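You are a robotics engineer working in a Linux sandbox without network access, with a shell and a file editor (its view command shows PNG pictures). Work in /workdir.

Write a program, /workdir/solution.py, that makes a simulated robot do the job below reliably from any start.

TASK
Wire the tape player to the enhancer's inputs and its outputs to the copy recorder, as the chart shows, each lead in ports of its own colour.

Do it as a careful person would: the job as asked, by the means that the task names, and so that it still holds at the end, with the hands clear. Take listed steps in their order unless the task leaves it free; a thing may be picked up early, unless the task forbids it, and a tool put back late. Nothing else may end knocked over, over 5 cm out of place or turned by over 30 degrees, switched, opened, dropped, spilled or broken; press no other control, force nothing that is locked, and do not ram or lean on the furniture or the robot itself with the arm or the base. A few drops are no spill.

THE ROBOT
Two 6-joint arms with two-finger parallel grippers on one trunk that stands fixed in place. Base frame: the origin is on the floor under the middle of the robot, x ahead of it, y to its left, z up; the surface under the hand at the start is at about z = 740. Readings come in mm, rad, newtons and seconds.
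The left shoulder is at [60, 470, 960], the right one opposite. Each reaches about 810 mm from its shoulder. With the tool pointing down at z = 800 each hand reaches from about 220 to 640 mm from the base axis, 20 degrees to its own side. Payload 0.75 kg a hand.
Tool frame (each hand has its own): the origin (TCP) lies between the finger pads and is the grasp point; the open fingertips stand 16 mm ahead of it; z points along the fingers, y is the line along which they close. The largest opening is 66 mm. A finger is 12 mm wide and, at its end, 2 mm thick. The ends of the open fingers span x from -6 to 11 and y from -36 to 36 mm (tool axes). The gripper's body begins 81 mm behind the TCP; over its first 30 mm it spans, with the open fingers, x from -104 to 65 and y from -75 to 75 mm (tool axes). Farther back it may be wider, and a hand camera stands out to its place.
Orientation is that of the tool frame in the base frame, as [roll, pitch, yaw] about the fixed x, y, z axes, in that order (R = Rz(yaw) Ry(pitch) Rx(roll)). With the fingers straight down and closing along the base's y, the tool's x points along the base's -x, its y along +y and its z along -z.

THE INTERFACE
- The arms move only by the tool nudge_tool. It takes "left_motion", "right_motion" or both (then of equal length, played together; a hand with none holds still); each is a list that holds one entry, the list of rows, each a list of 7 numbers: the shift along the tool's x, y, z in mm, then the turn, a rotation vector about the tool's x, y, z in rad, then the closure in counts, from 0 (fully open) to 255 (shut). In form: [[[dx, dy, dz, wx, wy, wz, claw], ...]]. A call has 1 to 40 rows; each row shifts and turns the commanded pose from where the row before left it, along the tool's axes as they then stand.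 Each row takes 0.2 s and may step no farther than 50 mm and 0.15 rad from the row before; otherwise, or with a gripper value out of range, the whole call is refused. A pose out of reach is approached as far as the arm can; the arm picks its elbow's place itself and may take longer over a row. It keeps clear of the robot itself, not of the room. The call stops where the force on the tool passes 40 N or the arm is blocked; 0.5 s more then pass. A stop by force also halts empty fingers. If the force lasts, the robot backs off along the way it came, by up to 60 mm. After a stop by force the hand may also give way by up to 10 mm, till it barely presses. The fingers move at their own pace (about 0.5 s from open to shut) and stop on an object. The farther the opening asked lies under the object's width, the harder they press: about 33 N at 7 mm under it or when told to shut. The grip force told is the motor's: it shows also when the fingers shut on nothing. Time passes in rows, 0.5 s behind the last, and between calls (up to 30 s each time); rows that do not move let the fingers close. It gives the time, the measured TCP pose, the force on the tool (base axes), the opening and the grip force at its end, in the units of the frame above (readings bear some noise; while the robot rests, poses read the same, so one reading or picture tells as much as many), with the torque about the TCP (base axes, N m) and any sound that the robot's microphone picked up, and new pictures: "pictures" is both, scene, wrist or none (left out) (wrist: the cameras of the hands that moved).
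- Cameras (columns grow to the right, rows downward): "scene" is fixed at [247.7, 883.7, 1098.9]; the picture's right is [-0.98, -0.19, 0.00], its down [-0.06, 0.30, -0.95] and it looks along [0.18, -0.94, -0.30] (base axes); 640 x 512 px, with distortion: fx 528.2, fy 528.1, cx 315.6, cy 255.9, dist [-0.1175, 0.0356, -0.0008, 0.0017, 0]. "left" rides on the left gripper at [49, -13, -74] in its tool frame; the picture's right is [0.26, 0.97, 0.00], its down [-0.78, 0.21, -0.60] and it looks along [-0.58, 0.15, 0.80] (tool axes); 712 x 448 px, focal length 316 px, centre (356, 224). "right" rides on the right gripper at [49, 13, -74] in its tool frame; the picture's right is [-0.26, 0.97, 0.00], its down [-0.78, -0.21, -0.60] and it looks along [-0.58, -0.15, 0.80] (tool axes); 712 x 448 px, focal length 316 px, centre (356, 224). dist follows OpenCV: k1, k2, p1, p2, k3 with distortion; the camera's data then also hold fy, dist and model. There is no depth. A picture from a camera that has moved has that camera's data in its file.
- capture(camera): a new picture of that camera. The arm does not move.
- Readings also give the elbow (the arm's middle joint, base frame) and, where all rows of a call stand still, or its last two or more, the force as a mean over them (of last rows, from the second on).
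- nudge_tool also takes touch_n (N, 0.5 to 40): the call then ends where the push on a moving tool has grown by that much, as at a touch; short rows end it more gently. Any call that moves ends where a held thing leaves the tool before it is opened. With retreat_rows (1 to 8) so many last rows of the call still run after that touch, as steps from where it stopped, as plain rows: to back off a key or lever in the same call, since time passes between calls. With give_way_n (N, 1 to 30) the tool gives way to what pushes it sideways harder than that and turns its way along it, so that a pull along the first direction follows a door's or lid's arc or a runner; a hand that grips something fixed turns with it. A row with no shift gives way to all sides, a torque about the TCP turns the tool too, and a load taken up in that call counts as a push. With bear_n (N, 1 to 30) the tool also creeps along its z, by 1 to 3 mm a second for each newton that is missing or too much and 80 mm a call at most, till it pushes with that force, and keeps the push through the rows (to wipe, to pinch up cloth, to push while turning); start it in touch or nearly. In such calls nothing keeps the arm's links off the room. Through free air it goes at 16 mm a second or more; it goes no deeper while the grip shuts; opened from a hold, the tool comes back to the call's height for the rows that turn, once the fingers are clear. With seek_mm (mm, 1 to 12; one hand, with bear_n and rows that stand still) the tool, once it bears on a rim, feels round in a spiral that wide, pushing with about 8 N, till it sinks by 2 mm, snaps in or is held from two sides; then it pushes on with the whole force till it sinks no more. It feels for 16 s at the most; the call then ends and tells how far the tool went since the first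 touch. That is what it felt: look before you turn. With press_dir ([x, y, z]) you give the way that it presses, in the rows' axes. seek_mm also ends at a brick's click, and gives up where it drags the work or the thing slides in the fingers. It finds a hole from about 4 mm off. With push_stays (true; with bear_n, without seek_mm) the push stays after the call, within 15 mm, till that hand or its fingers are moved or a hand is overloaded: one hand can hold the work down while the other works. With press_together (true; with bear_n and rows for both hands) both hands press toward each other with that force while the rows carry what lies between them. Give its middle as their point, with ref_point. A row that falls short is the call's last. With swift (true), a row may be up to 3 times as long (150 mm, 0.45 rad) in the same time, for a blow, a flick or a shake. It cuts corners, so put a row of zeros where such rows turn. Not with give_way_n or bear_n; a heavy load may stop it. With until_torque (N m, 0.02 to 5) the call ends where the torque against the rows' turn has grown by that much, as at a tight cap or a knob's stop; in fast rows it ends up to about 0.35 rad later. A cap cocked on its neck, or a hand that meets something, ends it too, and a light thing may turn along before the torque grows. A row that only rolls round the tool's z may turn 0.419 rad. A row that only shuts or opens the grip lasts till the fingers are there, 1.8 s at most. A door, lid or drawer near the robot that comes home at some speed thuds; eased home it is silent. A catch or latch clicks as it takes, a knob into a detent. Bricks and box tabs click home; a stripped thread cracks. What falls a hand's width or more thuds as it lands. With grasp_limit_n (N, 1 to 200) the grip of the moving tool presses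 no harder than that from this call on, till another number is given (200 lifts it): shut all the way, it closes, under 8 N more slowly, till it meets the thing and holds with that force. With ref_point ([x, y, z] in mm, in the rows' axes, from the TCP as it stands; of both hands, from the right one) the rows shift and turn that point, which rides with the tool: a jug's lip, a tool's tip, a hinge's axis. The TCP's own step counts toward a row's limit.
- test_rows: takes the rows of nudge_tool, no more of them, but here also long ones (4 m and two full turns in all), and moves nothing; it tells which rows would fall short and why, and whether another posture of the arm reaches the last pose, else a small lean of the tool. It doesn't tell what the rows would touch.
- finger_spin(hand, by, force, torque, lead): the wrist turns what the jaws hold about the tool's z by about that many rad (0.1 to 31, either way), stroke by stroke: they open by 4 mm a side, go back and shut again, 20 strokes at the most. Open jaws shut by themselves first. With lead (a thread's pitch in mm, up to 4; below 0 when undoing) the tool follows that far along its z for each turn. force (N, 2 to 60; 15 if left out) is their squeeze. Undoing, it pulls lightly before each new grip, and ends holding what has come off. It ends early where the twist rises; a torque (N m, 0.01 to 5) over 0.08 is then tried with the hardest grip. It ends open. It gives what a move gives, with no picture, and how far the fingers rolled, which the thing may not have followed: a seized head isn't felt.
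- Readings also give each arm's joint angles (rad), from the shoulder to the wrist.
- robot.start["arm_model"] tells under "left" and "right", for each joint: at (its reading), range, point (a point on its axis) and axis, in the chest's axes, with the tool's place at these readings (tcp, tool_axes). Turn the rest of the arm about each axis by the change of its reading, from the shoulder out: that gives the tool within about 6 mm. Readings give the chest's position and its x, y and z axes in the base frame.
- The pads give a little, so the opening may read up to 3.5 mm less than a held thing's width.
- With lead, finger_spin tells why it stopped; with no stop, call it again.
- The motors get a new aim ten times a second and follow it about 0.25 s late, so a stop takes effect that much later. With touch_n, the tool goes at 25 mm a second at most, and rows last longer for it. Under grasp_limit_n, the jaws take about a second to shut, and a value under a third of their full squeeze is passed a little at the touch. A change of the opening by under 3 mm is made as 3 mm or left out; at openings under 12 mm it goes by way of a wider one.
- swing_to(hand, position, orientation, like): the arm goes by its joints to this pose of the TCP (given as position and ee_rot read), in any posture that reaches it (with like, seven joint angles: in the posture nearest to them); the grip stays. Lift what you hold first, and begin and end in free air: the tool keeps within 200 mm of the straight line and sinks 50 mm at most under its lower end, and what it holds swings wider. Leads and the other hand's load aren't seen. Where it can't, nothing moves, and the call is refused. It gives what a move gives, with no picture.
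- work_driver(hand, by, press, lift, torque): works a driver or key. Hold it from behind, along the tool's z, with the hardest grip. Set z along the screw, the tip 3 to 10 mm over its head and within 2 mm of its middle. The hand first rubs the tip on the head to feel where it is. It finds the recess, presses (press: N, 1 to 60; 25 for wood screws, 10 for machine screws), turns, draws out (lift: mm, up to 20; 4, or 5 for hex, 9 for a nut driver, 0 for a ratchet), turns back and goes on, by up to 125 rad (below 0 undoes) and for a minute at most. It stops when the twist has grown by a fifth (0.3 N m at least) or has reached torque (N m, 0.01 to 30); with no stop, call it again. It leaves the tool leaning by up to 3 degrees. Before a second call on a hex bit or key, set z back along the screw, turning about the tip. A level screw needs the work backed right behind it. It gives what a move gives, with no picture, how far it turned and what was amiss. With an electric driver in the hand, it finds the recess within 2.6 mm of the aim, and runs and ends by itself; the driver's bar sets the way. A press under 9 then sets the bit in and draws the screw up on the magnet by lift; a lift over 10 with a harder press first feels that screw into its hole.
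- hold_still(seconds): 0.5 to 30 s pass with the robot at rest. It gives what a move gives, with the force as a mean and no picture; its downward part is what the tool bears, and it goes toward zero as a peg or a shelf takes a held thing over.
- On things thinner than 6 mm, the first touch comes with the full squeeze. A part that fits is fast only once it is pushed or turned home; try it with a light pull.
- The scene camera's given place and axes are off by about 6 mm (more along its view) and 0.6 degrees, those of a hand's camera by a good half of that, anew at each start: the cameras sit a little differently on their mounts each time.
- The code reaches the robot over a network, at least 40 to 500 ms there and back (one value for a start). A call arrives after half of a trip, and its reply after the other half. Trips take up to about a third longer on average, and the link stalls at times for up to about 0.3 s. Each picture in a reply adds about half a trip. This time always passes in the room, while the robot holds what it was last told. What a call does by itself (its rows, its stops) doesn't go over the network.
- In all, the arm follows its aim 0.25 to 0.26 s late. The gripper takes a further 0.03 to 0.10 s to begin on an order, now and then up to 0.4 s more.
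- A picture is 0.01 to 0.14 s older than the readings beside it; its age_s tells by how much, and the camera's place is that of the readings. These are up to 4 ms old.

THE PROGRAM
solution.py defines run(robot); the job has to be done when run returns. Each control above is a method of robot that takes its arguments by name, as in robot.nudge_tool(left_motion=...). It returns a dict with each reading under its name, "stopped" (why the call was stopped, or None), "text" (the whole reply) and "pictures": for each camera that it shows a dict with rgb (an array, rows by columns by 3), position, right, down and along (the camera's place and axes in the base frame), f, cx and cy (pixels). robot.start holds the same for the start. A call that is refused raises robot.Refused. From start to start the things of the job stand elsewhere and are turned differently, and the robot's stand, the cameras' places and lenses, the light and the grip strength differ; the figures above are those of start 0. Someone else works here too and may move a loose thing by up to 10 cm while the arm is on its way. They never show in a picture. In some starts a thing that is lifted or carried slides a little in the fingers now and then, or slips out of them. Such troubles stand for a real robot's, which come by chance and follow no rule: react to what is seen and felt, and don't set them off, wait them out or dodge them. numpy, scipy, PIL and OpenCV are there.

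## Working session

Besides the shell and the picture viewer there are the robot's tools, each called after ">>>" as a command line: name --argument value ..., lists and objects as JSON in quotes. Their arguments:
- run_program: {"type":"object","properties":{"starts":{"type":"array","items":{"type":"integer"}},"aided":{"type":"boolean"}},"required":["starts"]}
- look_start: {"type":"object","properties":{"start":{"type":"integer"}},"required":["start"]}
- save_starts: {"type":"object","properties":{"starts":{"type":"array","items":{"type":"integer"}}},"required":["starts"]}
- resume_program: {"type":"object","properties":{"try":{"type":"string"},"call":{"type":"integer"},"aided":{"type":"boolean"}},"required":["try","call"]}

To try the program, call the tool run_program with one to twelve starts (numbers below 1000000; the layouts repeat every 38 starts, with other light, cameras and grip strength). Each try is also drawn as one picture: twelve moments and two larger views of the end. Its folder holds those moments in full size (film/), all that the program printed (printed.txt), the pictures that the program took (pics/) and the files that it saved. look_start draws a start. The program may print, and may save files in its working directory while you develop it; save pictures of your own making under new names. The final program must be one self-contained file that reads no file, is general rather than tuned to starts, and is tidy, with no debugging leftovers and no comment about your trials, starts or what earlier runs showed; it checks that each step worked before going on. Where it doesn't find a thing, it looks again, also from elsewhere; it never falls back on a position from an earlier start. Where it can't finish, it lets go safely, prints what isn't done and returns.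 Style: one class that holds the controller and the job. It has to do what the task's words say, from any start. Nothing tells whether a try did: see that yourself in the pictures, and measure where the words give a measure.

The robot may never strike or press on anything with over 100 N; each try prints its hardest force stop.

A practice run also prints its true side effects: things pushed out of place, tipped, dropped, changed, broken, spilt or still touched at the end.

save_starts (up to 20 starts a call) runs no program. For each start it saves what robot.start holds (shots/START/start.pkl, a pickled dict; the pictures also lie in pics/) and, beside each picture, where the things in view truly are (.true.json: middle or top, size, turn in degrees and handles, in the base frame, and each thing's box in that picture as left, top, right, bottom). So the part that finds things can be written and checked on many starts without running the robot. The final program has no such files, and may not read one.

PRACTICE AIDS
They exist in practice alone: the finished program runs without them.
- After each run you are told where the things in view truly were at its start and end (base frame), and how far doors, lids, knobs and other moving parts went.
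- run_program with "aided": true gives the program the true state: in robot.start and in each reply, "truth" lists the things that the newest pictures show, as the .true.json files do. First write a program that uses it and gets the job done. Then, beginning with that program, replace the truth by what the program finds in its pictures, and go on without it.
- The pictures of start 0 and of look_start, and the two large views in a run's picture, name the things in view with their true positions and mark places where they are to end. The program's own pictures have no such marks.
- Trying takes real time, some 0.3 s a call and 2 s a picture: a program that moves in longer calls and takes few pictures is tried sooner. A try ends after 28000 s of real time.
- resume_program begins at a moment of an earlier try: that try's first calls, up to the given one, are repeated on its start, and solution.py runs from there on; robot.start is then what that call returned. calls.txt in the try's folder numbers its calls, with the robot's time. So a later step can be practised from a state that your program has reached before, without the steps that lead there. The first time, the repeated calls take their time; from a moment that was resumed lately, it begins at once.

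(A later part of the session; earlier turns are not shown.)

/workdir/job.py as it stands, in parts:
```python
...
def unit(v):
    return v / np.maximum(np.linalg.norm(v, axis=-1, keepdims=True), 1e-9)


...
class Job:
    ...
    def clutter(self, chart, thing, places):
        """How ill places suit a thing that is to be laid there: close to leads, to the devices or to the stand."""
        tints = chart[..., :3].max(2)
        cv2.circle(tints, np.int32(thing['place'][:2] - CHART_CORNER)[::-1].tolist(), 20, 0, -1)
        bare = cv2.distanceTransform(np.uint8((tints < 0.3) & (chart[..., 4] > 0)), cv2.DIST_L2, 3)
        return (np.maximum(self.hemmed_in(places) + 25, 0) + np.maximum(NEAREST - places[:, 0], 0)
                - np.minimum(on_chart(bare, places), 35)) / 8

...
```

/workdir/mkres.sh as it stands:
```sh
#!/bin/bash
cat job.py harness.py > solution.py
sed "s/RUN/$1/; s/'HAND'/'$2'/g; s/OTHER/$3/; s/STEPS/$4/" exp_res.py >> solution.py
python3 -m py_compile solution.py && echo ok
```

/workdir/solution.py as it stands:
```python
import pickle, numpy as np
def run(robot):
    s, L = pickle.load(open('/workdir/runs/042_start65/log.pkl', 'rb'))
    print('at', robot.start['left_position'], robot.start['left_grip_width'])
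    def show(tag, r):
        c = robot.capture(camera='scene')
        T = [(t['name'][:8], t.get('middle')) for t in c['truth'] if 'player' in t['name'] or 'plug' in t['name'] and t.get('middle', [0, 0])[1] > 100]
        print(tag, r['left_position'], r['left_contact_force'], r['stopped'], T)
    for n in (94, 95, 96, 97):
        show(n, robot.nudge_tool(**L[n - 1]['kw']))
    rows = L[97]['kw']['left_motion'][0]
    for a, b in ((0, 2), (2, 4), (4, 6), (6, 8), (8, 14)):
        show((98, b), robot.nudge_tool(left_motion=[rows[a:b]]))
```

```bash
cd /workdir && sed -n 480,960p job.py
```

```text
    def swing(self, hand, aim):
        """Sends the arm by its joints to an aim, from which later rows count."""
        place, axes = forward(hand, aim)
        try:
            self.state = self.order('swing_to', hand=hand, position=place.tolist(), like=np.insert(aim, 2, 0).tolist(),
                                    orientation=Rotation.from_matrix(axes).as_euler('xyz').tolist())
            self.aim[hand] = aim
        except self.robot.Refused:
            log('    ! refused swing')
            self.aim[hand] = self.reading(hand)

    def nudge(self, hand, rows):
        """Runs rows and tells whether they ran to their end."""
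        self.state = self.order('nudge_tool', **{hand + '_motion': [rows]})
        if 'commanded pose is now the measured one' in self.state['text']:
            self.aim[hand] = self.reading(hand)
            return False
        if self.state['stopped']:
            self.swing(hand, self.aim_for(hand, self.joints(hand)))
            return False
        return True

    def play(self, hand, aims):
        """Runs the arm through joint aims, one a row, and tells whether it got there."""
        aims = np.vstack([self.aim[hand], aims])
        while True:
            places, axes = forward(hand, aims)
            back = axes[:-1].transpose(0, 2, 1)
            rows = np.c_[np.einsum('nij,nj->ni', back, np.diff(places, axis=0)),
                         Rotation.from_matrix(back @ axes[1:]).as_rotvec()]
            long = np.flatnonzero((np.linalg.norm(rows[:, :3], axis=1) > 48) | (np.linalg.norm(rows[:, 3:], axis=1) > 0.148))
            if not long.size:
                break
            aims = np.insert(aims, long + 1, (aims[long] + aims[long + 1]) / 2, axis=0)
        rows = [row + [self.claw[hand]] for row in rows.tolist()]
        for first in range(0, len(rows), 40):
            if not self.nudge(hand, rows[first:first + 40]):
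                return False
        self.aim[hand] = aims[-1]
        if np.abs(self.reading(hand) - aims[-1]).max() > 0.25:
            log('    ! lost track', self.reading(hand), aims[-1])
            self.swing(hand, self.aim_for(hand, self.joints(hand)))
            return False
        return True

    def glide(self, hand, postures, pace=40):
        """Moves through postures in straight joint paths, starting and ending gently."""
        postures = [self.joints(hand)] + list(postures)
        aims = [self.aim[hand]] + [self.aim_for(hand, q, np.tanh((q - before) / 0.01))
                                   for before, q in zip(postures, postures[1:])]
        dense = np.vstack([np.linspace(a, b, 30) for a, b in zip(aims, aims[1:])])
        places, axes = forward(hand, dense)
        cost = np.maximum(np.linalg.norm(np.diff(places, axis=0), axis=1) / pace,
                          Rotation.from_matrix(axes[:-1].transpose(0, 2, 1) @ axes[1:]).magnitude() / 0.14)
        cost = np.r_[0, np.cumsum(np.maximum(cost, np.abs(np.diff(dense, axis=0)).max(1) / 0.16) + 1e-9)]
        count = int(np.ceil(cost[-1] + 2))
        speed = np.minimum(1, np.minimum(np.arange(1, count + 1), np.arange(count, 0, -1)) / 3)
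        marks = np.cumsum(speed) / speed.sum() * cost[-1]
        return self.play(hand, np.array([np.interp(marks, cost, joint) for joint in dense.T]).T)

    def travel(self, hand, goal, held=None, pace=40):
        """Goes to a posture on the lowest way that is clear of the obstacles and, if it can be, of the cables."""
        def spare(boxes, dense, most):
            room, places = self.clearance(hand, dense, opening, boxes, held), forward(hand, dense)[0]
            wanted = np.min([room[end] + 0.2 * np.linalg.norm(places - places[end], axis=1) for end in (0, -1)], 0)
            return min(0, 1 + (room - np.minimum(wanted, most)).min())

        if goal is None:
            return False
        if self.working not in (None, hand):
            self.park()
        self.working = hand
        start, opening = self.joints(hand), self.state[hand + '_grip_width']
        best = None
        for rise, back, marks in product((0, 25, 50, 80, 120, 170), (0, 40), ((0.5,), (0.15, 0.5, 0.85), (0.0, 0.5, 1.0))):
            stops = [start + mark * (goal - start) for mark in marks]
            way = [start] + [self.shift_to(hand, q, forward(hand, q)[0] + [-back, 0, rise]) for q in stops] + [goal]
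            dense = np.vstack([np.linspace(a, b, 8) for a, b in zip(way, way[1:])])
            rating = spare(self.obstacles(), dense, 20) + 0.15 * spare(self.loops(), dense, 0) - rise / 60
            if best is None or rating > best[0]:
                best = rating, way
            if best[0] >= -rise / 60:
                break
        return self.glide(hand, best[1][1:], pace)

    def shift_to(self, hand, q, place):
        """The posture near q, with the same wrist angles, that brings the tool as near to a place as it reaches."""
        q = q.copy()
        for _ in range(5):
            places = forward(hand, q + np.vstack([np.zeros(6), 1e-4 * np.eye(6)[:3]]))[0]
            slope = (places[1:] - places[0]).T / 1e-4
            q[:3] += np.linalg.solve(slope.T @ slope + 1500 * np.eye(3), slope.T @ (place - places[0]))
            q[2] = np.clip(q[2], *ELBOW)
        return q

    def look_at(self, hand, target, distance, heading, lean, above=0.42):
        """Takes a picture of a target from a given side, if the hand can get there."""
        axes = attitude(heading, lean)
        offset, turned = self.mount(hand)
        q = self.solve(hand, target - axes @ (offset + distance * turned @ unit(np.array([0, -above, 1]))), axes)
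        if q is None or self.clearance(hand, q, 66, self.obstacles()) < 25 or self.clearance(hand, q, 66, self.loops()) < 0:
            return None
        self.claw[hand] = OPEN
        self.travel(hand, q)
        return self.look(hand)

    def look_down(self, hand, target, heading, distance=190):
        """Takes a picture of a place on the table from as straight above as the hand can."""
        for swerve in (0, -30, 30, -60, 60, -90, 90, -135, 135, 180):
            for farther, lean in ((0, 0), (0, 15), (50, 0), (50, -15), (50, 25), (100, 0)):
                view = self.look_at(hand, target, distance + farther, heading + swerve, lean, 0.36)
                if view:
                    return view
        return self.look(hand)

    def park(self):
        """Takes the hand that has been working out of the way."""
        if self.working:
            self.travel(self.working, PARKED)
            self.working = None

    def survey_ports(self):
        """Finds the ports from afar, then looks at them from many sides to calibrate the arms."""
        for hand in HANDS:
            self.swing(hand, self.aim_for(hand, PARKED))
        for overviews in OVERVIEWS:
            for hand, side in HANDS.items():
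                for across, distance, heading, lean in overviews:
                    ahead = np.median([s['place'][0] for s in self.sightings(self.views)] + [500])
                    self.look_at(hand, np.array([ahead, side * across, PORT_HEIGHT]), distance, side * heading, lean)
            if self.map_ports():
                break
        else:
            return False
        self.refine()
        for hand, (deck, enhancer) in (('right', self.rows[:1:-1]), ('left', self.rows[:2])):
            side = HANDS[hand]
            for distance, heading, lean in ((200, 30, 28), (190, -15, 25), (200, -55, 28)):
                self.look_at(hand, deck[1]['place'], distance, side * heading, lean)
            for distance, heading, lean in ((200, -25, 24), (230, -80, 20), (200, -170, -60), (190, -200, -55)):
                self.look_at(hand, enhancer[1]['place'], distance, side * heading, lean, 0.33)
            self.refine()
            self.sweep(hand)
        self.refine()
        return True

    def on_table(self, hand, before, across):
        """A place on the table, so far before the enhancer's ports and so far toward a hand's side."""
        x, y, _ = row_frame(self.devices()[1])[0]
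        return np.array([x - before, y + HANDS[hand] * across, TABLE])

    def sweep(self, hand):
        """Pictures of this hand's half of the table before the devices."""
        views = [self.look_at(hand, self.on_table(hand, before, across), distance, HANDS[hand] * heading, lean, 0.1)
                 for before, across, distance, heading, lean in SWEEP]
        return [view for view in views if view]

    def sightings(self, views):
        """The discs in some pictures that lie at about the ports' height."""
        found = []
        for view in views:
            origin, axes = self.camera(view)
            for colour, middle, distance in view['discs']:
                ray = axes @ unit(np.r_[middle, 1])
                if abs(origin[2] + distance * ray[2] - PORT_HEIGHT) < 25 + 0.1 * distance:
                    found.append(dict(view=view, colour=colour, middle=middle, distance=distance,
                                      origin=origin, ray=ray, place=origin + distance * ray))
        return found

    def cluster(self, sightings, radius):
        """Groups sightings of one colour that lie together into ports."""
        places = np.array([s['place'] for s in sightings]).reshape(-1, 3)
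        colours = np.array([s['colour'] for s in sightings])
        near = (np.linalg.norm(places[:, None] - places, axis=2) < radius) & (colours[:, None] == colours)
        ports = []
        while near.size and near.sum(1).max() >= 2:
            members = np.flatnonzero(near[near.sum(1).argmax()])
            place = np.median(places[members], 0)
            ports.append(dict(colour=str(colours[members[0]]), place=place, axis=None, filled=False,
                              seen=[sightings[i] for i in members]))
            taken = (np.linalg.norm(places - place, axis=1) < 1.3 * radius) & (colours == colours[members[0]])
            taken[members] = True
            near[taken] = near[:, taken] = False
        return ports

    def adjust(self, ports, slack):
        """Fits the joints' offsets, the cameras' mounts and the ports' places to the sightings."""
        seen = [s for port in ports for s in port['seen']]
        which = np.array([i for i, port in enumerate(ports) for _ in port['seen']])
        readings, hands, focal = (np.array([s['view'][key] for s in seen]) for key in ('reading', 'hand', 'focal'))
        middles, distances = (np.array([s[key] for s in seen]) for key in ('middle', 'distance'))
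        normals = np.array([np.zeros(3) if ports[i]['axis'] is None else ports[i]['axis'] for i in which])
        first = np.array([port['place'] for port in ports])

        def misfit(x):
            places = x[24:].reshape(-1, 3)
            local, normal = np.zeros((2, len(seen), 3))
            for hand, error in zip(HANDS, x[:24].reshape(2, 12) * ERROR_SPREAD):
                own = hands == hand
                place, axes = forward(hand, readings[own] + error[:6])
                offset, turned = self.mount(hand, error)
                local[own] = np.einsum('nij,ni->nj', axes @ turned, places[which[own]] - place - axes @ offset)
                normal[own] = np.einsum('nij,ni->nj', axes @ turned, normals[own])
            oval = local * local[:, 2:] - DISC ** 2 / 4 * (np.sum(normal ** 2, 1)[:, None] * UP - normal * normal[:, 2:])
            pixels = (oval[:, :2] / oval[:, 2:] - middles) * focal[:, None] / 0.8
            size = np.log(np.linalg.norm(local, axis=1) / distances) / 0.05
            height = (places[:, 2] - PORT_HEIGHT) / 0.5
            return np.r_[np.c_[pixels, size].ravel(), x[:24], height, (places - first).ravel() / 100]

        x = np.r_[np.ravel([self.error[hand] / ERROR_SPREAD for hand in HANDS]), first.ravel()]
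        for scale in slack:
            r = misfit(x)
            slope = np.array([misfit(x + 1e-4 * e) - r for e in np.eye(len(x))]).T / 1e-4
            weight = np.ones(len(r))
            weight[:3 * len(seen)] = np.repeat(1 / (1 + (r[:3 * len(seen)].reshape(-1, 3) ** 2).sum(1) / scale ** 2), 3)
            x -= np.linalg.solve(slope.T @ (slope * weight[:, None]), slope.T @ (weight * r))
        for hand, error in zip(HANDS, x[:24].reshape(2, 12) * ERROR_SPREAD):
            self.error[hand] = error
        for port, place in zip(ports, x[24:].reshape(-1, 3)):
            port['place'] = place
        self.fit = misfit(x)[:3 * len(seen)].reshape(-1, 3)

    def map_ports(self):
        """Finds the four rows of ports, from left to right, in the pictures taken so far."""
        self.error = {hand: np.zeros(12) for hand in HANDS}
        sightings = self.sightings(self.views)
        own = {hand: self.cluster([s for s in sightings if s['view']['hand'] == hand], 42) for hand in HANDS}
        if not all(own.values()):
            return False
        self.adjust(own['left'] + own['right'], (30, 20, 10, 5, 3, 3))
        swings = np.radians(np.arange(-6, 6.1, 0.25))
        turned = {}
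        for hand, side in HANDS.items():
            pivot = SHOULDER * [1, side, 1]
            turned[hand] = pivot + np.array([p['place'] - pivot for p in own[hand]]) @ turn(2, side * swings)
        alike = np.array([[a['colour'] == b['colour'] for b in own['right']] for a in own['left']])
        apart = np.linalg.norm(turned['left'][:, None, :, None] - turned['right'][None, :, None], axis=-1)
        votes = (alike * np.exp(-(apart / 20) ** 2)).sum((2, 3)) - 60 * np.add.outer(swings ** 2, swings ** 2)
        for hand, best in zip(HANDS, np.unravel_index(votes.argmax(), votes.shape)):
            self.error[hand][0] += swings[best]
        for radius in (35, 22):
            ports = self.cluster(self.sightings(self.views), radius)
            self.adjust(ports, (10, 5, 3, 3))
        ports = [port for i, port in enumerate(ports)
                 if all(np.linalg.norm(port['place'] - better['place']) > DISC for better in ports[:i])]
        ports.sort(key=lambda port: -port['place'][1])
        rows = []
        for middle in ports:
            gaps = [np.linalg.norm(port['place'] - middle['place']) for port in ports]
            row = [port for port, gap in zip(ports, gaps) if gap < 1.15 * PITCH]
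            if sorted(port['colour'] for port in row) == sorted(COLOURS) and row[1] is middle:
                rows.append(row)
        if len(rows) != 4:
            return False
        self.rows, self.ports = rows, sum(rows, [])
        self.orient_ports()
        return True

    def orient_ports(self):
        """Gives each port its side, its axis and its turn: the decks' come first, then the enhancer's from the outside in."""
        for number, row in enumerate(self.rows):
            for i, port in enumerate(row):
                port['hand'], port['turn'] = 'left' if number < 2 else 'right', (0, 1 + i, 3 - i, 0)[number]
                port['axis'] = -UP if number in (1, 2) else unit(np.cross(row[0]['place'] - row[2]['place'], UP))

    def anchor(self, port):
        """The place of the other port of the same lead, if that is filled."""
        return next((other['place'] for other in self.ports
                     if other['filled'] and (other['hand'], other['colour']) == (port['hand'], port['colour'])), None)

    def refine(self):
        """Fits the calibration and the ports anew to all pictures so far."""
        sightings = self.sightings(self.views)
        for port in self.ports:
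            port['seen'] = [s for s in sightings if s['colour'] == port['colour']
                            and np.linalg.norm(np.cross(port['place'] - s['origin'], s['ray'])) < 15
                            and np.linalg.norm(port['place'] - s['place']) < 10 + 0.1 * s['distance']]
        self.adjust(self.ports, (8, 4, 2.5, 2.5))
        self.orient_ports()

    def chart(self, views, earlier=None):
        """A plan of the table in millimetres: how red, yellow, white and dark it is, and whether and how well it was seen."""
        grid = np.dstack([np.indices(CHART_SIZE).transpose(1, 2, 0) + CHART_CORNER, np.full(CHART_SIZE, LYING)])
        chart = np.zeros(CHART_SIZE + (6,), np.float32) if earlier is None else earlier.copy()
        corners = np.array([(x, y, z) for x in (-1, 1) for y in (-1, 1) for z in (-1, 1)])
        for view in views:
            origin, axes = self.camera(view)
            offset, turned = self.mount(view['hand'])
            free = np.ones(view['rgb'].shape[:2], np.float32)
            free[[0, -1]] = free[:, [0, -1]] = 0
            for side in (-1, 1):
                local = (finger_corners(side, view['opening']).reshape(-1, 3) - offset) @ turned
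                outline = local[:, :2] / np.maximum(local[:, 2:], 5) * view['focal'] + view['centre']
                cv2.fillConvexPoly(free, cv2.convexHull(np.int32(outline)), 0)
            local = (grid - origin) @ axes
            pixels = local[..., :2] / np.maximum(local[..., 2:], 1) * view['focal'] + view['centre']
            seen = np.uint8(sample(cv2.erode(free, np.ones((7, 7), np.uint8)), pixels) > 0.99)
            for middle, box_axes, half in self.obstacles():
                points = middle + corners * half @ box_axes.T
                stretch = (origin[2] - LYING) / np.maximum(origin[2] - np.maximum(points[:, 2:], LYING), 10)
                shadow = (origin + stretch * (points - origin))[:, :2] - CHART_CORNER
                cv2.fillConvexPoly(seen, cv2.convexHull(np.int32(shadow[:, ::-1])), 0)
            if seen.sum() < 2000:
                continue
            image = cv2.GaussianBlur(view['rgb'].astype(np.float32), (0, 0), 0.6) + 3
            distance = np.linalg.norm(local, axis=2)
            sharpness = seen * (origin[2] - LYING) / distance ** 2
            logs = np.log(sample(image, pixels))
            r, g, b = np.moveaxis(logs - np.median(logs[sharpness > 0.35 * sharpness.max()], 0), 2, 0)
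            tints = np.dstack([ramp(r - g, 0.25, 0.6) * ramp(r, -0.5, -0.1),
                               ramp(g - b, 0.3, 0.8) * ramp(g - r, -0.3, -0.1) * ramp(g, -0.1, 0.25),
                               ramp(b, 0.45, 0.85) * ramp(g - r, 0.02, 0.14)]).astype(np.float32) * seen[..., None]
            tints = cv2.morphologyEx(tints, cv2.MORPH_TOPHAT, np.ones((23, 23), np.uint8))
            sharpness *= ramp(cv2.distanceTransform(seen, cv2.DIST_L2, 3), 0, 25)
            better = sharpness > chart[..., 5]
            chart[better] = np.dstack([tints, ramp(-r, 0.1, 0.7), seen, sharpness])[better]
        return chart

    def settle(self, hand, goal, before, tolerance, point, axis):
        """Comes to a posture again and again from one side, correcting the aim till a point of the tool is in line."""
        way = np.where(goal > before, 1, -1)
        back = -way * np.maximum(np.abs(goal - before), BACKLASH)
        lead = self.aim_for(hand, goal, way) - goal
        for trial in range(9):
            q = goal if trial else (goal + before) / 2
            if not self.play(hand, q + lead + np.outer([1, 1, 0.55, 0.2, 0], back)):
                return False
            places, axes = forward(hand, [q, self.joints(hand)])
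            miss = np.subtract(*(places + axes @ point))
            log('   settle', miss)
            if np.linalg.norm(miss) > 35:
                return False
            if trial and np.linalg.norm(np.cross(miss, axis)) < tolerance * (1 + trial / 8) and abs(miss @ axis) < 2.5:
                return True
            lead += (q - self.joints(hand)) * (0.5 if trial else 0.9)
        return True

    def set_claw(self, hand, claw):
        """Moves the fingers and tells the opening at which they stop."""
        self.claw[hand] = claw
        self.nudge(hand, [[0] * 6 + [claw]] * 2)
        return self.state[hand + '_grip_width']

    def grasp_pose(self, plug, lean, roll):
        """The pose in which the fingertips touch the table on both sides of a plug, and how it then sits in them."""
        axes = attitude(np.degrees(plug['heading']), lean, roll)
        tips = np.vstack([finger_corners(side, 22)[0] for side in (-1, 1)])
        depth = (plug['place'][2] - TABLE + (tips @ axes[2]).min() - 3 * axes[2, 0]) / axes[2, 2]
        held = dict(colour=plug['colour'], middle=np.array([3, 0, depth]), axis=np.r_[direction(plug['heading']), 0] @ axes)
        return plug['place'] - axes @ held['middle'], axes, held

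    def seat_pose(self, held, port, swivel, gap):
        """The pose that holds a plug in line with a port, its tip a gap before it."""
        def frame(axis, side):
            normal = unit(np.cross(axis, side))
            return np.array([axis, np.cross(normal, axis), normal]).T

        side = spin(np.radians(swivel) * port['axis']) @ [0, -1 if port['axis'][2] else 1, 0]
        axes = frame(port['axis'], side) @ frame(held['axis'], [0, 1, 0]).T
        return port['place'] - (gap + TIP) * port['axis'] - axes @ held['middle'], axes

    def ease(self, hand, poses, opening, margin=2):
        """Rates poses by the room about the hand and the bend of the joints; None if one cannot be taken."""
        postures = [self.solve(hand, *pose) for pose in poses]
        if any(q is None for q in postures):
            return None
        postures = np.array(postures)
        room = self.clearance(hand, postures, opening, self.obstacles()).min()
        if room < margin - 3 or np.ptp(postures, axis=0).max() > 2:
            return None
        bend = (5 * min(postures[:, 4].min(), 0.7) + 4 * min(postures[:, 2].min(), 0.8)
                - 5 * max(np.abs(postures[:, 5]).max() - 2.8, 0))
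        return dict(rating=min(room, 10) / 4 + 1.5 * min(room - margin, 0) + bend, hand=hand, postures=postures)

    def plan_seating(self, hand, held, port, start):
        """The best swivel of the hand about a port's axis."""
        plans = []
        for swivel in range(-70, 71, 5) if port['axis'][2] else range(-30, 31, 10):
            plan = self.ease(hand, [self.seat_pose(held, port, swivel, gap) for gap in (-13, 30)], 20)
            if plan:
                cost = abs(swivel) / 25 + 0.3 * np.abs(plan['postures'][0] - start).max()
                plans.append(dict(plan, rating=plan['rating'] - cost, swivel=swivel))
        return best_of(plans)

    def seatings(self, port):
        """The hands and leans of the grasp that suit a port even if the plug slips, rated against the best of them."""
        plug, leans, options = dict(colour=port['colour'], place=LYING * UP, heading=0), np.arange(17, 48, 5), []
        for hand in HANDS:
            plans = [self.plan_seating(hand, self.grasp_pose(plug, lean, 0)[2], port, PARKED) for lean in leans]
            ratings = np.convolve([plan['rating'] if plan else -1 for plan in plans], np.ones(3) / 3, 'valid')
            cost = 1.5 * (hand != port['hand']) + 1.2 * port['tries'].count(hand)
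            options += [dict(plan, rating=rating - cost - abs(lean - 36) / 30, lean=lean)
                        for plan, rating, lean in zip(plans[1:], ratings, leans[1:]) if plan]
        options = [dict(option, rating=option['rating'] - best_of(options)['rating']) for option in options]
        return [option for option in options if option['rating'] > -3 - port['tries'].count('shift')]

    def grasps(self, hand, thing, leans, rolls, skews=(0,)):
        """The ways in which a hand can take a plug or a piece of cable; fingers set askew turn it in line as they shut."""
        for lean, roll, skew in product(leans, rolls, skews):
            place, axes, held = self.grasp_pose(dict(thing, heading=thing['heading'] + np.radians(skew)), lean, roll)
            plan = self.ease(hand, [(place + rise * UP, axes) for rise in (-3, 18, 38, 60)], 29, 7 if thing['behind'] else 1)
            if plan:
                yield dict(plan, rating=plan['rating'] - abs(roll) / 4 - abs(skew) / 10, thing=thing, lean=lean, roll=roll,
                           held=held, direct=False, skew=skew)

    def plan_direct(self, plug, seatings):
        """The best grasp for taking a plug straight to its port."""
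        return best_of(dict(grasp, direct=True, rating=grasp['rating'] + seating['rating']
                            - 0.3 * np.abs(grasp['postures'][0] - seating['postures'][0]).max())
                       for seating in seatings
                       for grasp in self.grasps(seating['hand'], plug, [seating['lean']], (0, -7, 7), SKEWS))

    def inspect(self, hand, held):
        """Measures in a picture how the plug sits in the fingers; None if it is not there."""
        view = self.look(hand)
        offset, turned = self.mount(hand)
        across = np.cross(held['axis'], [0, 1, 0])
        middle, axis, contrast = fit_plug(
            view, held['colour'], (held['middle'] - offset) @ turned, held['axis'] @ turned,
            np.array([3 * held['axis'], 2 * across, [0, 1.5, 0]]) @ turned, np.array([0.14 * across, [0, 0.03, 0]]) @ turned)
        log('  inspect', len(self.views), offset + turned @ middle, np.degrees(np.arcsin(turned @ axis))[1:], round(float(contrast), 2), self.state[hand + '_grip_width'])
        if contrast < 0.48 or self.state[hand + '_grip_width'] < 7:
            return None
        squared = np.array([1, 0.25, 1])
        return dict(held, middle=(offset + turned @ middle) * squared, axis=unit(turned @ axis * squared))

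    def find_hole(self, view, port):
        """Where a close picture shows the hole of a port; None if it is hidden."""
        origin, axes = self.camera(view)
        steps = np.arange(-7, 7.1, 0.2)
        places = port['place'] + np.stack(np.meshgrid(steps, steps), -1).reshape(-1, 2) @ basis(port['axis'])[:, :2].T
        ring = direction(np.linspace(0, 2 * np.pi, 12, endpoint=False)) @ basis(port['axis'])[:, :2].T
        local = (places[:, None] + np.vstack([0.9 * ring, 3.2 * ring]) - origin) @ axes
        red = sample(cv2.GaussianBlur(view['rgb'][..., 0].astype(np.float32), (0, 0), 0.8),
                     local[..., :2] / local[..., 2:] * view['focal'] + view['centre'])
        depth = (red[:, 12:].min(1) - red[:, :12].max(1)) / (red[:, 12:].mean(1) + 10)
        if depth.max() < 0.25:
            return None
        return places[depth > 0.8 * depth.max()].mean(0)

    def find_plug(self, hand, plug):
        """Finds a plug again from close by, and aims a little aside if a finger would land on another; None if it is gone."""
        chart = self.chart([self.look_down(hand, plug['place'], np.degrees(plug['heading']))])
        near = [other for other in find_plugs(chart, 0.72) if other['colour'] == plug['colour']
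                and np.linalg.norm(other['place'] - plug['place']) < 15 and np.cos(other['heading'] - plug['heading']) > 0.8]
        log(' near', len(self.views), [(p['place'] - plug['place'], round(np.degrees(p['heading'] - plug['heading'])), round(float(p['score']), 2), round(float(crowding(chart, p)), 3)) for p in near])
        aims = [(dict(other, place=other['place'] + shift * np.r_[direction(other['heading'] + np.pi / 2), 0]), shift)
                for other in near[:1] for shift in (-5, -2.5, 0, 2.5, 5)]
        log('  dodge', [round(float(crowding(chart, aim, 4) + abs(shift) / 200), 3) for aim, shift in aims])
        return best_of(dict(aim, rating=-crowding(chart, aim, 4) - abs(shift) / 200) for aim, shift in aims)

    def find_cable(self, hand, piece):
        """Finds a free piece of cable again in a picture taken along it from close by; None if there is none."""
        chart = self.chart([self.look_down(hand, piece['place'], np.degrees(piece['heading']))])
        near = [dict(other, rating=-np.linalg.norm(other['place'] - piece['place']) - 300 * crowding(chart, other))
                for other in find_pieces(chart, piece['colour'])
                if np.linalg.norm(other['place'] - piece['place']) < 25 and np.cos(other['heading'] - piece['heading']) > 0.8]
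        log(' near cable', len(self.views), [(p['place'] - piece['place'], round(np.degrees(p['heading'] - piece['heading'])), round(p['rating'])) for p in near])
        return best_of(other for other in near if other['rating'] > -45)

    def pick(self, hand, thing, lean, roll):
        """Takes a plug or a piece of cable from the table, and tells how it should sit in the fingers."""
        thing = (self.find_cable if thing['behind'] else self.find_plug)(hand, thing)
        grasp = thing and best_of(self.grasps(hand, thing, [lean], (roll, roll - 4, roll + 4), SKEWS))
        if not grasp:
            return None
        log('  grasp', round(grasp['rating'], 1), 'roll', grasp['roll'], 'skew', grasp['skew'], grasp['postures'][0])
        low, over, high, top = grasp['postures']
        held, floor = grasp['held'], forward(hand, low)[0][2]
        self.claw[hand] = AJAR
        if not (self.travel(hand, top) and self.settle(hand, over, high, 1.2, held['middle'], UP)):
            return None
        sink = (low - over) / 21
        drop = forward(hand, self.joints(hand))[0][2] - floor
        self.play(hand, self.aim[hand] + np.outer([0.4, 0.7, 0.9, 1], sink * drop))
        short = forward(hand, self.joints(hand))[0][2] - floor
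        log('  down', round(short - 3, 1), self.state[hand + '_contact_force'])
        if short < 10:
            self.play(hand, [self.aim[hand] - sink * np.clip(short, 0, 7)])
            width = self.set_claw(hand, SHUT)
```

```bash
cd /workdir && sed -n 960,1400p job.py
```

```text
            width = self.set_claw(hand, SHUT)
            log('  shut', self.state[hand + '_contact_force'], 'width', width)
            if not (0.7 < width < 6 if thing['behind'] else 8.5 < width < 13):
                self.set_claw(hand, AJAR)
        self.source = over, top
        self.glide(hand, [top], 20)
        return held if self.claw[hand] == SHUT else None

    def hoist(self, hand, held):
        """Lifts the plug high over its own cable, so that leads lying across that slide off."""
        place, axes = forward(hand, self.joints(hand))
        self.travel(hand, self.shift_to(hand, self.joints(hand), place + 110 * UP - 50 * axes @ held['axis']), held, 20)

    def push(self, hand, held, port, swivel):
        """Brings the pin to the hole and pushes along its axis, harder step by step; tells whether it snapped in."""
        def posture(depth):
            return self.solve(hand, *self.seat_pose(held, port, swivel, -depth))

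        def reached():
            place, axes = forward(hand, self.joints(hand))
            return (place + axes @ tip - port['place']) @ basis(port['axis'])

        tip = held['middle'] + TIP * held['axis']
        away, near, home = (posture(depth) for depth in (-24, -4, 14))
        if away is None or near is None or home is None or not self.settle(hand, near, away, 0.7, tip, port['axis']):
            return False
        start, step = self.aim[hand], (home - near) / 18
        places, axes = forward(hand, near + np.vstack([np.zeros(6), 1e-5 * np.eye(6)]))
        tips = places + axes @ tip
        newton = (tips[1:] - tips[0]) @ port['axis'] / 1e-5 / STIFFNESS
        self.play(hand, start + np.outer([2, 4, 6, 8], step))
        depth, entered, self.snapped = 4, False, False
        for forces in ((2, 4, 7, 10, 13, 16, 19, 22, 25), (11, 16, 22, 28), (11, 16, 22, 28)):
            trail = [reached()]
            for force in forces:
                depth = np.clip(reached()[2] + 2, depth, 13)
                going = self.play(hand, np.linspace(self.aim[hand], start + (depth + 4) * step + force * newton, 4)[1:])
                entered |= force == 10 and reached()[2] > 7.5
                trail.append(round(reached()[2], 1))
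                if self.snapped or not going or force >= 7 and reached()[2] < np.interp(force, (7, 13, 25), (3, 6.5, 8.5)):
                    break
            log('  push', trail, reached(), force, self.state[hand + '_contact_force'], extra(self.state))
            self.play(hand, np.linspace(self.aim[hand], start + (min(reached()[2], 14) + 4) * step, 4)[1:])
            if self.snapped or not entered:
                break
            self.set_claw(hand, AJAR)
            if self.set_claw(hand, SHUT) < 7:
                break
        if not self.snapped:
            self.play(hand, np.linspace(self.aim[hand], start + away - near, 5)[1:])
        return self.snapped

    def present(self, hand, held, port):
        """Holds the plug before its port and looks at both; tells how the plug sits, the hand's swivel and the hole."""
        for gap, aside in ((23, 3), (38, 6)):
            plan = held and self.plan_seating(hand, held, port, self.joints(hand))
            log(' seating', plan and (round(plan['rating'], 1), plan['swivel']))
            if not plan:
                return None, None, None
            place, axes = self.seat_pose(held, port, plan['swivel'], gap)
            self.travel(hand, self.solve(hand, place - HANDS[hand] * aside * axes[:, 1], axes), held, 25)
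            held = self.inspect(hand, held)
            hole = self.find_hole(self.views[-1], port)
            log('  hole', None if hole is None else (hole - port['place']) @ basis(port['axis']))
            if hole is not None:
                break
        return held, plan['swivel'], hole

    def insert(self, hand, held, port):
        """Carries the plug to its port, pushes it home and lets go."""
        held = self.inspect(hand, held)
        toward_hand = np.array([-1., 0., 0.]) if port['axis'][2] else UP
        face = np.c_[toward_hand, np.cross(port['axis'], toward_hand)]
        for attempt, offset in enumerate(((0.5, 0), (1.2, 0), (0.3, 1.5), (0.3, -1.5), (2.1, 0), (-1, 0))):
            held, swivel, hole = self.present(hand, held, port)
            if held is None or hole is None and attempt:
                return False
            place = (port['place'] if hole is None else hole) + face @ offset
            if self.push(hand, held, dict(port, place=place), swivel):
                port['filled'] = True
                self.set_claw(hand, AJAR)
                place, axes = forward(hand, self.joints(hand))
                self.glide(hand, [self.shift_to(hand, self.joints(hand), place - back * axes[:, 2] + rise * UP)
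                                  for back, rise in ((35, 0), (70, 15))], 20)
                return True
        return False

    def hemmed_in(self, places):
        """How deep places lie in the strips before the devices, where cables will come to hang."""
        depths = []
        player, enhancer, recorder = self.devices()
        for row, width, depth in ((player, 110, 100), (player, 150, 45), (enhancer, 180, 105),
                                  (recorder, 150, 45), (recorder, 110, 100)):
            middle, axes = row_frame(row)
            local = (places[..., :2] - middle[:2]) @ axes[:2, :2]
            depths.append(np.minimum(local[..., 0] + depth, width - np.abs(local[..., 1])))
        return np.max(depths, 0)

    def open_table(self, hand):
        """A grid of places on the table before a hand's deck and the enhancer."""
        x, y, _ = self.rows[0 if hand == 'left' else 3][1]['place']
        return patch(np.arange(max(NEAREST, x - 235), x - 60, 15), y + HANDS[hand] * np.arange(-380, 171, 15))

    def clutter(self, chart, thing, places):
        """How ill places suit a thing that is to be laid there: close to leads, to the devices or to the stand."""
        tints = chart[..., :3].max(2)
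        cv2.circle(tints, np.int32(thing['place'][:2] - CHART_CORNER)[::-1].tolist(), 20, 0, -1)
        bare = cv2.distanceTransform(np.uint8((tints < 0.3) & (chart[..., 4] > 0)), cv2.DIST_L2, 3)
        return (np.maximum(self.hemmed_in(places) + 25, 0) + np.maximum(NEAREST - places[:, 0], 0)
                - np.minimum(on_chart(bare, places), 35)) / 8

    def spots(self, chart, plug, plugs, seatings):
        """Ways to lay a plug down with its cable at ease, clear of other leads and in reach, and how it will come to rest."""
        port, side = plug['port'], HANDS[plug['port']['hand']]
        places, anchor = self.open_table(port['hand']), self.anchor(port)
        costs = np.linalg.norm(places - plug['place'][:2], axis=1) / 60 + self.clutter(chart, plug, places)
        outward = places - (plug['cable'][:40][-1] if anchor is None else anchor[:2] - [60, 0])
        if anchor is not None:
            span = np.linalg.norm(places - anchor[:2], axis=1)
            costs += np.maximum(span - 0.85 * CABLE, 0) / 2 + np.maximum(0.67 * CABLE - span, 0) / 5
        courses = places[:, None] - unit(outward)[:, None] * np.arange(-20, 181, 20)[:, None]
        for other in plugs:
            if other['colour'] != plug['colour']:
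                gaps = np.linalg.norm(courses[:, :, None] - tail(other, 230)[::10], axis=3).min((1, 2))
                costs += (4 if other['port'] and other['port']['turn'] < port['turn'] else 1) * ramp(-gaps, -45, -15)
        natural = np.radians(90 * side * (-1 if port['axis'][2] else 1))
        choices = []
        for heading in natural + np.radians(range(-90, 91, 18)):
            bends = (np.arctan2(outward[:, 1], outward[:, 0]) - heading + np.pi) % (2 * np.pi) - np.pi
            rests = heading + 0.35 * bends
            bending = np.abs(bends) / 2 + (anchor is not None) * 5 * np.maximum(np.abs(bends) - 0.5, 0)
            spans = {hand: np.linalg.norm(places - 120 * direction(rests) - SHOULDER[:2] * [1, sign], axis=1)
                     for hand, sign in HANDS.items()}
            reaching = np.min([np.maximum(spans[seating['hand']] - 555, 0) / 8 - seating['rating'] for seating in seatings],
                              0, initial=20)
            turning = abs(heading - natural) - np.cos(heading - plug['heading'])
            choices += [(cost, *place, heading, rest)
                        for cost, place, rest in zip(costs + bending + reaching + turning, places, rests)]
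        for cost, x, y, heading, rest in sorted(choices):
            yield dict(colour=plug['colour'], place=np.array([x, y, LYING]), heading=rest, behind=0, cost=cost), heading

    def release(self, hand, low, high, held=None):
        """Lowers what the hand holds onto the table, lets go and rises."""
        self.travel(hand, high, held, 25)
        self.glide(hand, [low], 12)
        self.set_claw(hand, AJAR)
        self.glide(hand, [high], 20)

    def put_down(self, step, held, chart, plugs):
        """Lays a plug down on a spot from which it can best be taken straight to its port."""
        hand, thing, plug = (step[key] for key in ('hand', 'thing', 'plug'))
        seatings, anchor, options = self.seatings(plug['port']), self.anchor(plug['port']), []
        for spot, heading in self.spots(chart, plug, plugs, seatings):
            if options and (len(options) > 50 or 8.5 - spot['cost'] < best_of(options)['rating']):
                break
            swerve = heading - plug['heading']
            hold = spot['place'] + turn(2, swerve) @ (thing['place'] - plug['place'])
            if anchor is not None and np.linalg.norm(hold - anchor) > 0.9 * (CABLE - thing['behind']):
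                continue
            place, axes, _ = self.grasp_pose(dict(thing, place=hold, heading=thing['heading'] + swerve), step['lean'], 0)
            laying = self.ease(hand, [(place + rise * UP, axes) for rise in (5, 50)], 29, 6)
            if laying:
                plan = self.plan_direct(spot, seatings)
                options.append(dict(laying, rating=(plan['rating'] if plan else -3) - spot['cost'], spot=spot, heading=heading, plan=plan))
        if not options:
            return self.release(hand, *self.source, held)
        best = best_of(options)
        log(' spot', round(best['spot']['cost'], 1), best['plan'] and (best['plan']['hand'], round(best['plan']['rating'], 1)), best['spot']['place'], round(np.degrees(best['heading'])), round(np.degrees(best['spot']['heading'])), len(options))
        self.laid.append(best['spot']['place'])
        return self.release(hand, *best['postures'], held)

    def relocate(self, device, views):
        """Moves the ports of a device that has been shifted to where the pictures show their discs."""
        discs = self.cluster([dict(s, place=s['origin'] + s['ray'] * (PORT_HEIGHT - s['origin'][2]) / s['ray'][2])
                              for s in self.sightings(views)], 4)
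        others = [port for port in self.ports if not any(port is own for own in device)]
        pairs = [(port['place'], disc['place']) for port, disc in product(device, discs)
                 if port['colour'] == disc['colour'] and np.linalg.norm(port['place'] - disc['place']) < 130
                 and all(np.linalg.norm(other['place'] - disc['place']) > 30 for other in others)]
        if not pairs:
            return
        old, new = np.moveaxis(pairs, 1, 0)
        alike = np.linalg.norm((new - old)[:, None] - (new - old), axis=2) < 18
        chosen = alike[np.argmax(alike.sum(1) - np.linalg.norm(new - old, axis=1) / 200)]
        old, new = old[chosen], new[chosen]
        log('  relocate', new - old)
        if np.abs(new - old).max() > 3:
            arms = old - old.mean(0), new - new.mean(0)
            angle = np.arctan2(np.cross(*arms)[:, 2].sum(), np.sum(arms[0] * arms[1]) + 1)
            for port in device:
                port['place'] = new.mean(0) + turn(2, angle) @ (port['place'] - old.mean(0))
            self.orient_ports()

    def shows_hole(self, view, port):
        hole = self.find_hole(view, port)
        return hole is not None and np.linalg.norm(hole - port['place']) < 3

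    def check_row(self, row, thorough):
        """Looks whether a row of ports is still in its place, and whether any that was filled shows its hole."""
        hand, views = row[0]['hand'], []
        for heading in (-15, 25, -55):
            tries = (self.look_at(hand, row[1]['place'], distance, HANDS[hand] * heading, 25, 0.5)
                     for distance in (220, 270, 320))
            views += islice(filter(None, tries), 1)
            if not thorough and any(self.shows_hole(view, port) for view, port in product(views, row)):
                break
        else:
            self.relocate(next(device for device in self.devices() if any(port is row[0] for port in device)), views)
        log('  check', len(self.views), len(views), [(int(port['filled']), int(any(self.shows_hole(view, port) for view in views))) for port in row])
        for port in row:
            port['filled'] = port['filled'] and not any(self.shows_hole(view, port) for view in views)

    def misses(self, thing):
        """How often nothing could be taken from where a plug or a piece of cable seems to lie."""
        return sum(np.linalg.norm((thing['place'] - place)[:2]) < (25 if thing['behind'] else 8) for place in self.missed)

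    def loose_plugs(self, hand, chart):
        """The plugs lying before the devices, each with the course of its cable and how far that lies to this hand's side."""
        ahead, divide, _ = self.on_table(hand, 0, 0)
        plugs = [plug for plug in find_plugs(chart) if plug['place'][0] < ahead + 40 and self.misses(plug) < 3]
        for plug in plugs:
            cable = plug['cable'] = trace(chart, plug)
            onward = unit(cable[-1] - plug['place'][:2])
            middle = cable[36] if len(cable) > 36 else cable[-1] + 3.5 * (36 - len(cable)) * onward
            plug['port'], plug['side'] = None, HANDS[hand] * (middle[1] - divide)
            plug['outer'] = HANDS[hand] * (plug['place'][1] - middle[1]) > 0
        plugs = [plug for plug in plugs if len(plug['cable']) > 3]
        log('plugs', len(self.views), ' '.join('%s(%d,%d,%d;%d,%d;%.2f)' % (p['colour'][0], *p['place'][:2], np.degrees(p['heading']), len(p['cable']), p['side'], crowding(chart, p)) for p in plugs))
        return plugs

    def allot(self, hand, plugs):
        """Gives an open port to each plug whose lead belongs on this hand's side."""
        def belongs(plug):
            if anchor is not None and np.linalg.norm(plug['place'] - anchor) > CABLE + 60:
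                return False
            cable = plug['cable']
            astray = anchor is not None and np.linalg.norm(cable[-1] - anchor[:2]) + 5 * len(cable) > CABLE + 200
            return alone or plug['side'] > -20 and not astray

        for colour in COLOURS:
            ports = [port for port in self.ports if port['colour'] == colour and not port['filled']]
            alone = all(port['hand'] == hand for port in ports) and not self.unchecked
            ports = sorted((port for port in ports if port['hand'] == hand), key=lambda port: port['turn'])
            anchor = self.anchor(dict(hand=hand, colour=colour))
            own = sorted((plug for plug in plugs if plug['colour'] == colour and belongs(plug)),
                         key=lambda plug: (self.misses(plug) > 1, -plug['side']))[:len(ports)]
            own.sort(key=lambda plug: -HANDS[hand] * plug['place'][1])
            if len(own) == 1 < len(ports) and not own[0]['outer']:
                ports = ports[1:]
            for plug, port in zip(own, ports):
                plug['port'] = port
        return plugs

    def find_leads(self, hand):
        """A chart of this hand's side and the loose plugs in it; looks closer as long as some are missing."""
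        wanted = sum(not port['filled'] for port in self.ports if port['hand'] == hand)
        chart = self.chart(self.sweep(hand))
        plugs = self.allot(hand, self.loose_plugs(hand, chart))
        places = [self.on_table(hand, *place) for place in product((95, 235), (-110, 40, 190, 340, 490))]
        square = patch(range(-60, 61, 10), range(-90, 91, 10))
        while places and sum(self.misses(plug) < 2 for plug in plugs if plug['port']) < wanted:
            places.sort(key=lambda place: -np.sqrt(on_chart(chart, place[:2] + square)[:, 5]).mean())
            chart = self.chart([self.look_down(hand, places.pop(), -45 * HANDS[hand], 250)], chart)
            plugs = self.allot(hand, self.loose_plugs(hand, chart))
        return chart, plugs

    def plan_lift(self, chart, things, port):
        """The best way for either hand to take one of some plugs or pieces of cable, just to lay it elsewhere."""
        plans = []
        for hand, thing in product(HANDS, things):
            cost = thing['cost'] + 60 * crowding(chart, thing) + 5 * self.misses(thing) + 1.5 * (hand != port['hand'])
            upright, leans, rolls = ((0, (0, -15, 15), (0, -10, 10)) if thing['behind']
                                     else (15, range(-20, 41, 10), range(-28, 29, 7)))
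            plans += [dict(grasp, rating=grasp['rating'] - cost - abs(grasp['lean'] - upright) / 30)
                      for grasp in self.grasps(hand, thing, leans, rolls)]
        return best_of(plans)

    def plan_shift(self, chart, plug):
        """The best way to take a plug, or else the cable close behind it."""
        things, cable = [dict(plug, cost=0)], plug['cable']
        for step in range(3, min(len(cable) - 2, 26), 2):
            toward = cable[step - 2] - cable[step + 2]
            if self.hemmed_in(cable[step]) < 60:
                things.append(dict(colour=plug['colour'], place=np.r_[cable[step], TABLE + 2], behind=23 + 5 * step,
                                   heading=np.arctan2(toward[1], toward[0]), cost=4.6 + step / 8))
        return self.plan_lift(chart, things, plug['port'])

    def next_step(self, chart, plugs, due):
        """The best thing to do next: clear a plug out of the way, seat one, or lay one so that it can be seated."""
        for plug in plugs:
            plug['due'] = any(plug['port'] is port for port in due)
            laid = any(np.linalg.norm(plug['place'] - place) <= 30 for place in self.laid)
            plug['hemmed'] = self.hemmed_in(plug['place']) > 0 and not laid
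        blocks = [(upper, lower) for upper, lower in product(plugs, plugs) if lower['due']
                  and (upper['due'] or lower['port']['turn'] and len(upper['port']['tries']) < 2)
                  and lies_on(chart, upper, lower)]
        if blocks:
            log('blocks', [(a['colour'], a['place'], b['colour'], b['place']) for a, b in blocks])
        steps = []
        for plug in plugs:
            port, plan, crowded = plug['port'], None, crowding(chart, plug)
            shifts = port['tries'].count('shift')
            last = not (plug['hemmed'] and sum(other['hemmed'] for other in plugs) > 1)
            if plug['due'] and last and (crowded < 0.03 or shifts > 1) and self.misses(plug) < 2:
                plan = self.plan_direct(plug, self.seatings(port))
            if plan and plan['rating'] > 2.5 - shifts:
                plan['rating'] += 8 - 60 * crowded
            elif plug['due'] or plug['hemmed'] or any(plug is upper for upper, _ in blocks):
                plan = self.plan_shift(chart, plug)
            else:
                continue
            if plan:
                bonus = 30 * plug['hemmed'] - 20 * any(plug is lower for _, lower in blocks) - 6 * len(port['tries'])
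                steps.append(dict(plan, rating=plan['rating'] + bonus, plug=plug))
        return best_of(steps)

    def take_step(self, step, chart, plugs):
        """Picks a plug up, and seats it or lays it down again."""
        hand, thing, plug, port = step['hand'], step['thing'], step['plug'], step['plug']['port']
        log('plan', hand, port['colour'], 'enh' if port['axis'][2] else 'deck', step['plug']['place'], round(step['rating'], 1), 'behind', thing['behind'], step['lean'], step['roll'], 'direct' if step['direct'] else 'shift')
        port['tries'].append(hand if step['direct'] else 'shift' if plug['due'] else 'clear')
        held = self.pick(hand, thing, step['lean'], step['roll'])
        if held is None:
            self.missed.append(thing['place'])
            return
        if step['direct'] or not (thing['behind'] or plug['hemmed']):
            self.hoist(hand, held)
        if not (step['direct'] and self.insert(hand, held, port)) and self.state[hand + '_grip_width'] > 0.7:
            self.put_down(step, held, chart, plugs)

    def plan_drag(self, chart, plan, port, other_end):
        """Postures for laying a piece of cable down so that the lead's loose end is dragged onto the open table."""
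        piece, places, anchor = plan['thing'], self.open_table(port['hand']), self.anchor(port)
        course = max((trace(chart, dict(piece, heading=piece['heading'] + flip)) for flip in (0, np.pi)),
                     key=lambda course: np.linalg.norm(course[-1] - other_end[:2]))
        end, onward = course[-1], np.arctan2(*(course[0] - piece['place'][:2])[::-1])
        if anchor is not None:
            stretch = np.linalg.norm(places - anchor[:2], axis=1) - np.linalg.norm((piece['place'] - anchor)[:2])
            places = places[(stretch > -15) & (stretch < 35)]
        if not places.size:
            return None
        drags = np.clip(np.linalg.norm(places - end, axis=1) - 4.5 * len(course), 0, 130)
        costs = (np.linalg.norm(places - piece['place'][:2], axis=1) / 60 - drags / 12 + self.clutter(chart, piece, places)
                 + self.clutter(chart, piece, end + drags[:, None] * unit(places - end)))
        swerves = np.linspace(-1.2, 1.2, 7)
        for goal in places[np.argsort(costs)[:60]]:
            pointing = direction(onward + swerves)
            awkward = self.clutter(chart, piece, goal + 100 * pointing) - 2 * pointing @ (unit(end - goal) + unit(goal - other_end[:2]))
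            for swerve in swerves[np.argsort(awkward)[:4]]:
                laid = dict(piece, place=np.r_[goal, TABLE + 2], heading=piece['heading'] + swerve)
                place, axes, _ = self.grasp_pose(laid, plan['lean'], 0)
                laying = self.ease(plan['hand'], [(place + rise * UP, axes) for rise in (5, 50)], 29, 6)
                if laying and np.abs(laying['postures'][0] - plan['postures'][0]).max() < 2.5:
                    log('  drag end', end, len(course), 'goal', goal, round(np.degrees(onward)), round(np.degrees(swerve)))
                    return laying['postures']
        return None

    def draw_out(self, chart, plugs, port):
        """Drags a lead whose plug cannot be found or taken onto the open table, by its cable, as near that plug as can be."""
        hand = port['hand']
        alike = [plug for plug in plugs if plug['colour'] == port['colour'] and plug['port'] is not port]
        other_end = self.anchor(port)
        if other_end is None:
            other_end = next((plug['place'] for plug in alike if plug['port']), self.on_table(hand, 200, 170))
        foreign = [tail(plug, CABLE) for plug in alike if not plug['port']]
        pieces = [dict(piece, cost=-np.linalg.norm(piece['place'] - other_end) / 12)
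                  for piece in find_pieces(chart, port['colour']) if self.hemmed_in(piece['place']) < 60
                  and HANDS[hand] * (piece['place'] - self.on_table(hand, 0, 0))[1] > 0
                  and all(np.linalg.norm(course - piece['place'][:2], axis=1).min() > 25 for course in foreign)]
        plan = self.plan_lift(chart, pieces, port)
        port['tries'] += ['draw'] * (1 if plan else 4)
        if plan is None:
            return
        log('draw', plan['hand'], port['colour'], plan['thing']['place'], round(np.degrees(plan['thing']['heading'])), plan['lean'], plan['roll'], len(pieces), 'other', other_end)
        laying = self.plan_drag(chart, plan, port, other_end)
        held = None if laying is None else self.pick(plan['hand'], plan['thing'], plan['lean'], plan['roll'])
        if held is None:
            self.missed.append(plan['thing']['place'])
        else:
            self.release(plan['hand'], *laying, held)

    def due(self, hand):
        """The open ports on a hand's side whose turn it is."""
        ports = [port for port in self.ports if port['hand'] == hand and not port['filled'] and len(port['tries']) < 10]
        return [port for port in ports if port['turn'] == min(other['turn'] for other in ports)]

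    def wire(self, hand, most_steps):
        """Fills the ports on this hand's side, looking them and the leads over anew before each step."""
        deck, enhancer = self.rows[:2] if hand == 'left' else self.rows[:1:-1]
        self.missed = []
        for port in deck + enhancer:
            port['tries'] = []
        for _ in range(most_steps):
            if hand in self.unchecked or not self.due(hand):
                self.unchecked.discard(hand)
                self.check_row(deck, True)
                self.check_row(enhancer, True)
            else:
                self.check_row(enhancer if self.due(hand)[0]['turn'] else deck, False)
            due = self.due(hand)
            if not due:
                return
            chart, plugs = self.find_leads(hand)
            step = self.next_step(chart, [plug for plug in plugs if plug['port']], due)
            if step:
                self.take_step(step, chart, plugs)
            else:
                self.draw_out(chart, plugs, min(due, key=lambda port: len(port['tries'])))

    def run(self):
        """Does the job, clears the hands and tells what is not done."""
        try:
            if self.survey_ports():
                log('surveyed', len(self.views), self.ports[1]['place'], self.ports[5]['place'], self.ports[10]['place'], np.abs(self.fit[:, :2]).mean())
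                nearer_first = sorted(HANDS, key=lambda hand: -HANDS[hand] * self.on_table(hand, 0, 0)[1])
                for most_steps, hand in product((18, 8), nearer_first):
                    if hand in self.unchecked or not all(port['filled'] for port in self.ports if port['hand'] == hand):
                        self.wire(hand, most_steps)
        except Exception as trouble:
            print('The work was broken off:', repr(trouble))
            log(__import__('traceback').format_exc())
        if self.working and self.claw[self.working] == SHUT:
            self.release(self.working, *self.source)
        self.park()
        log('filled', [int(port['filled']) for port in self.ports])
        if not self.ports:
            print('Not done: the ports were not found, and no lead is plugged in.')
        for name, row in zip(ROWS, self.rows):
            for port in row:
                if not port['filled']:
                    print(f"Not done: the {port['colour']} port of {name} is empty.")


def log(*a):
    print(*a)


def extra(r):
    return [l for l in r['text'].split('\n') if not l.startswith(('t:', 'left', 'right', 'chest', 'stops'))]
```

```bash
cd /workdir && python3 - <<'E'
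s=open('job.py').read()
a="""            awkward = self.clutter(chart, piece, goal + 100 * pointing) - 2 * pointing @ (unit(end - goal) + unit(goal - other_end[:2]))
"""
b="""            natural = unit(end - goal) + unit(goal - other_end[:2])
            awkward = self.clutter(chart, piece, goal + 100 * pointing) - 2 * pointing @ natural
"""
assert s.count(a)==1
open('job.py','w').write(s.replace(a,b))
E
cp job.py old/job_v35.py; cat exp_res.py; ./mkres.sh 031_start118 left False 5; ls runs | tail -20
```

```text
def run(robot):
    import pickle
    j, spy = restore(robot, 'RUN')
    global log
    log=lambda *a: print(len(spy.log),*a)
    for p in j.ports:
        p['filled'] = p['hand'] == 'HAND' or OTHER
        p['seen'] = []
    j.working = 'HAND'; j.unchecked.add('HAND')
    try:
        j.wire('HAND', STEPS)
        j.park()
        log('filled', [int(p['filled']) for p in j.ports])
    except Exception:
        import traceback, sys; traceback.print_exc(file=sys.stdout)
    finally:
        spy.save()
ok
030_start119
030_start120
030_start121
030_start122
030_start123
030_start124
030_start125
031_start118
032_start118
033_start118
034_start118
035_start118
036_start81
037_start65
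038_start64
039_start83
040_start89
041_start65
042_start65
043_start65
```

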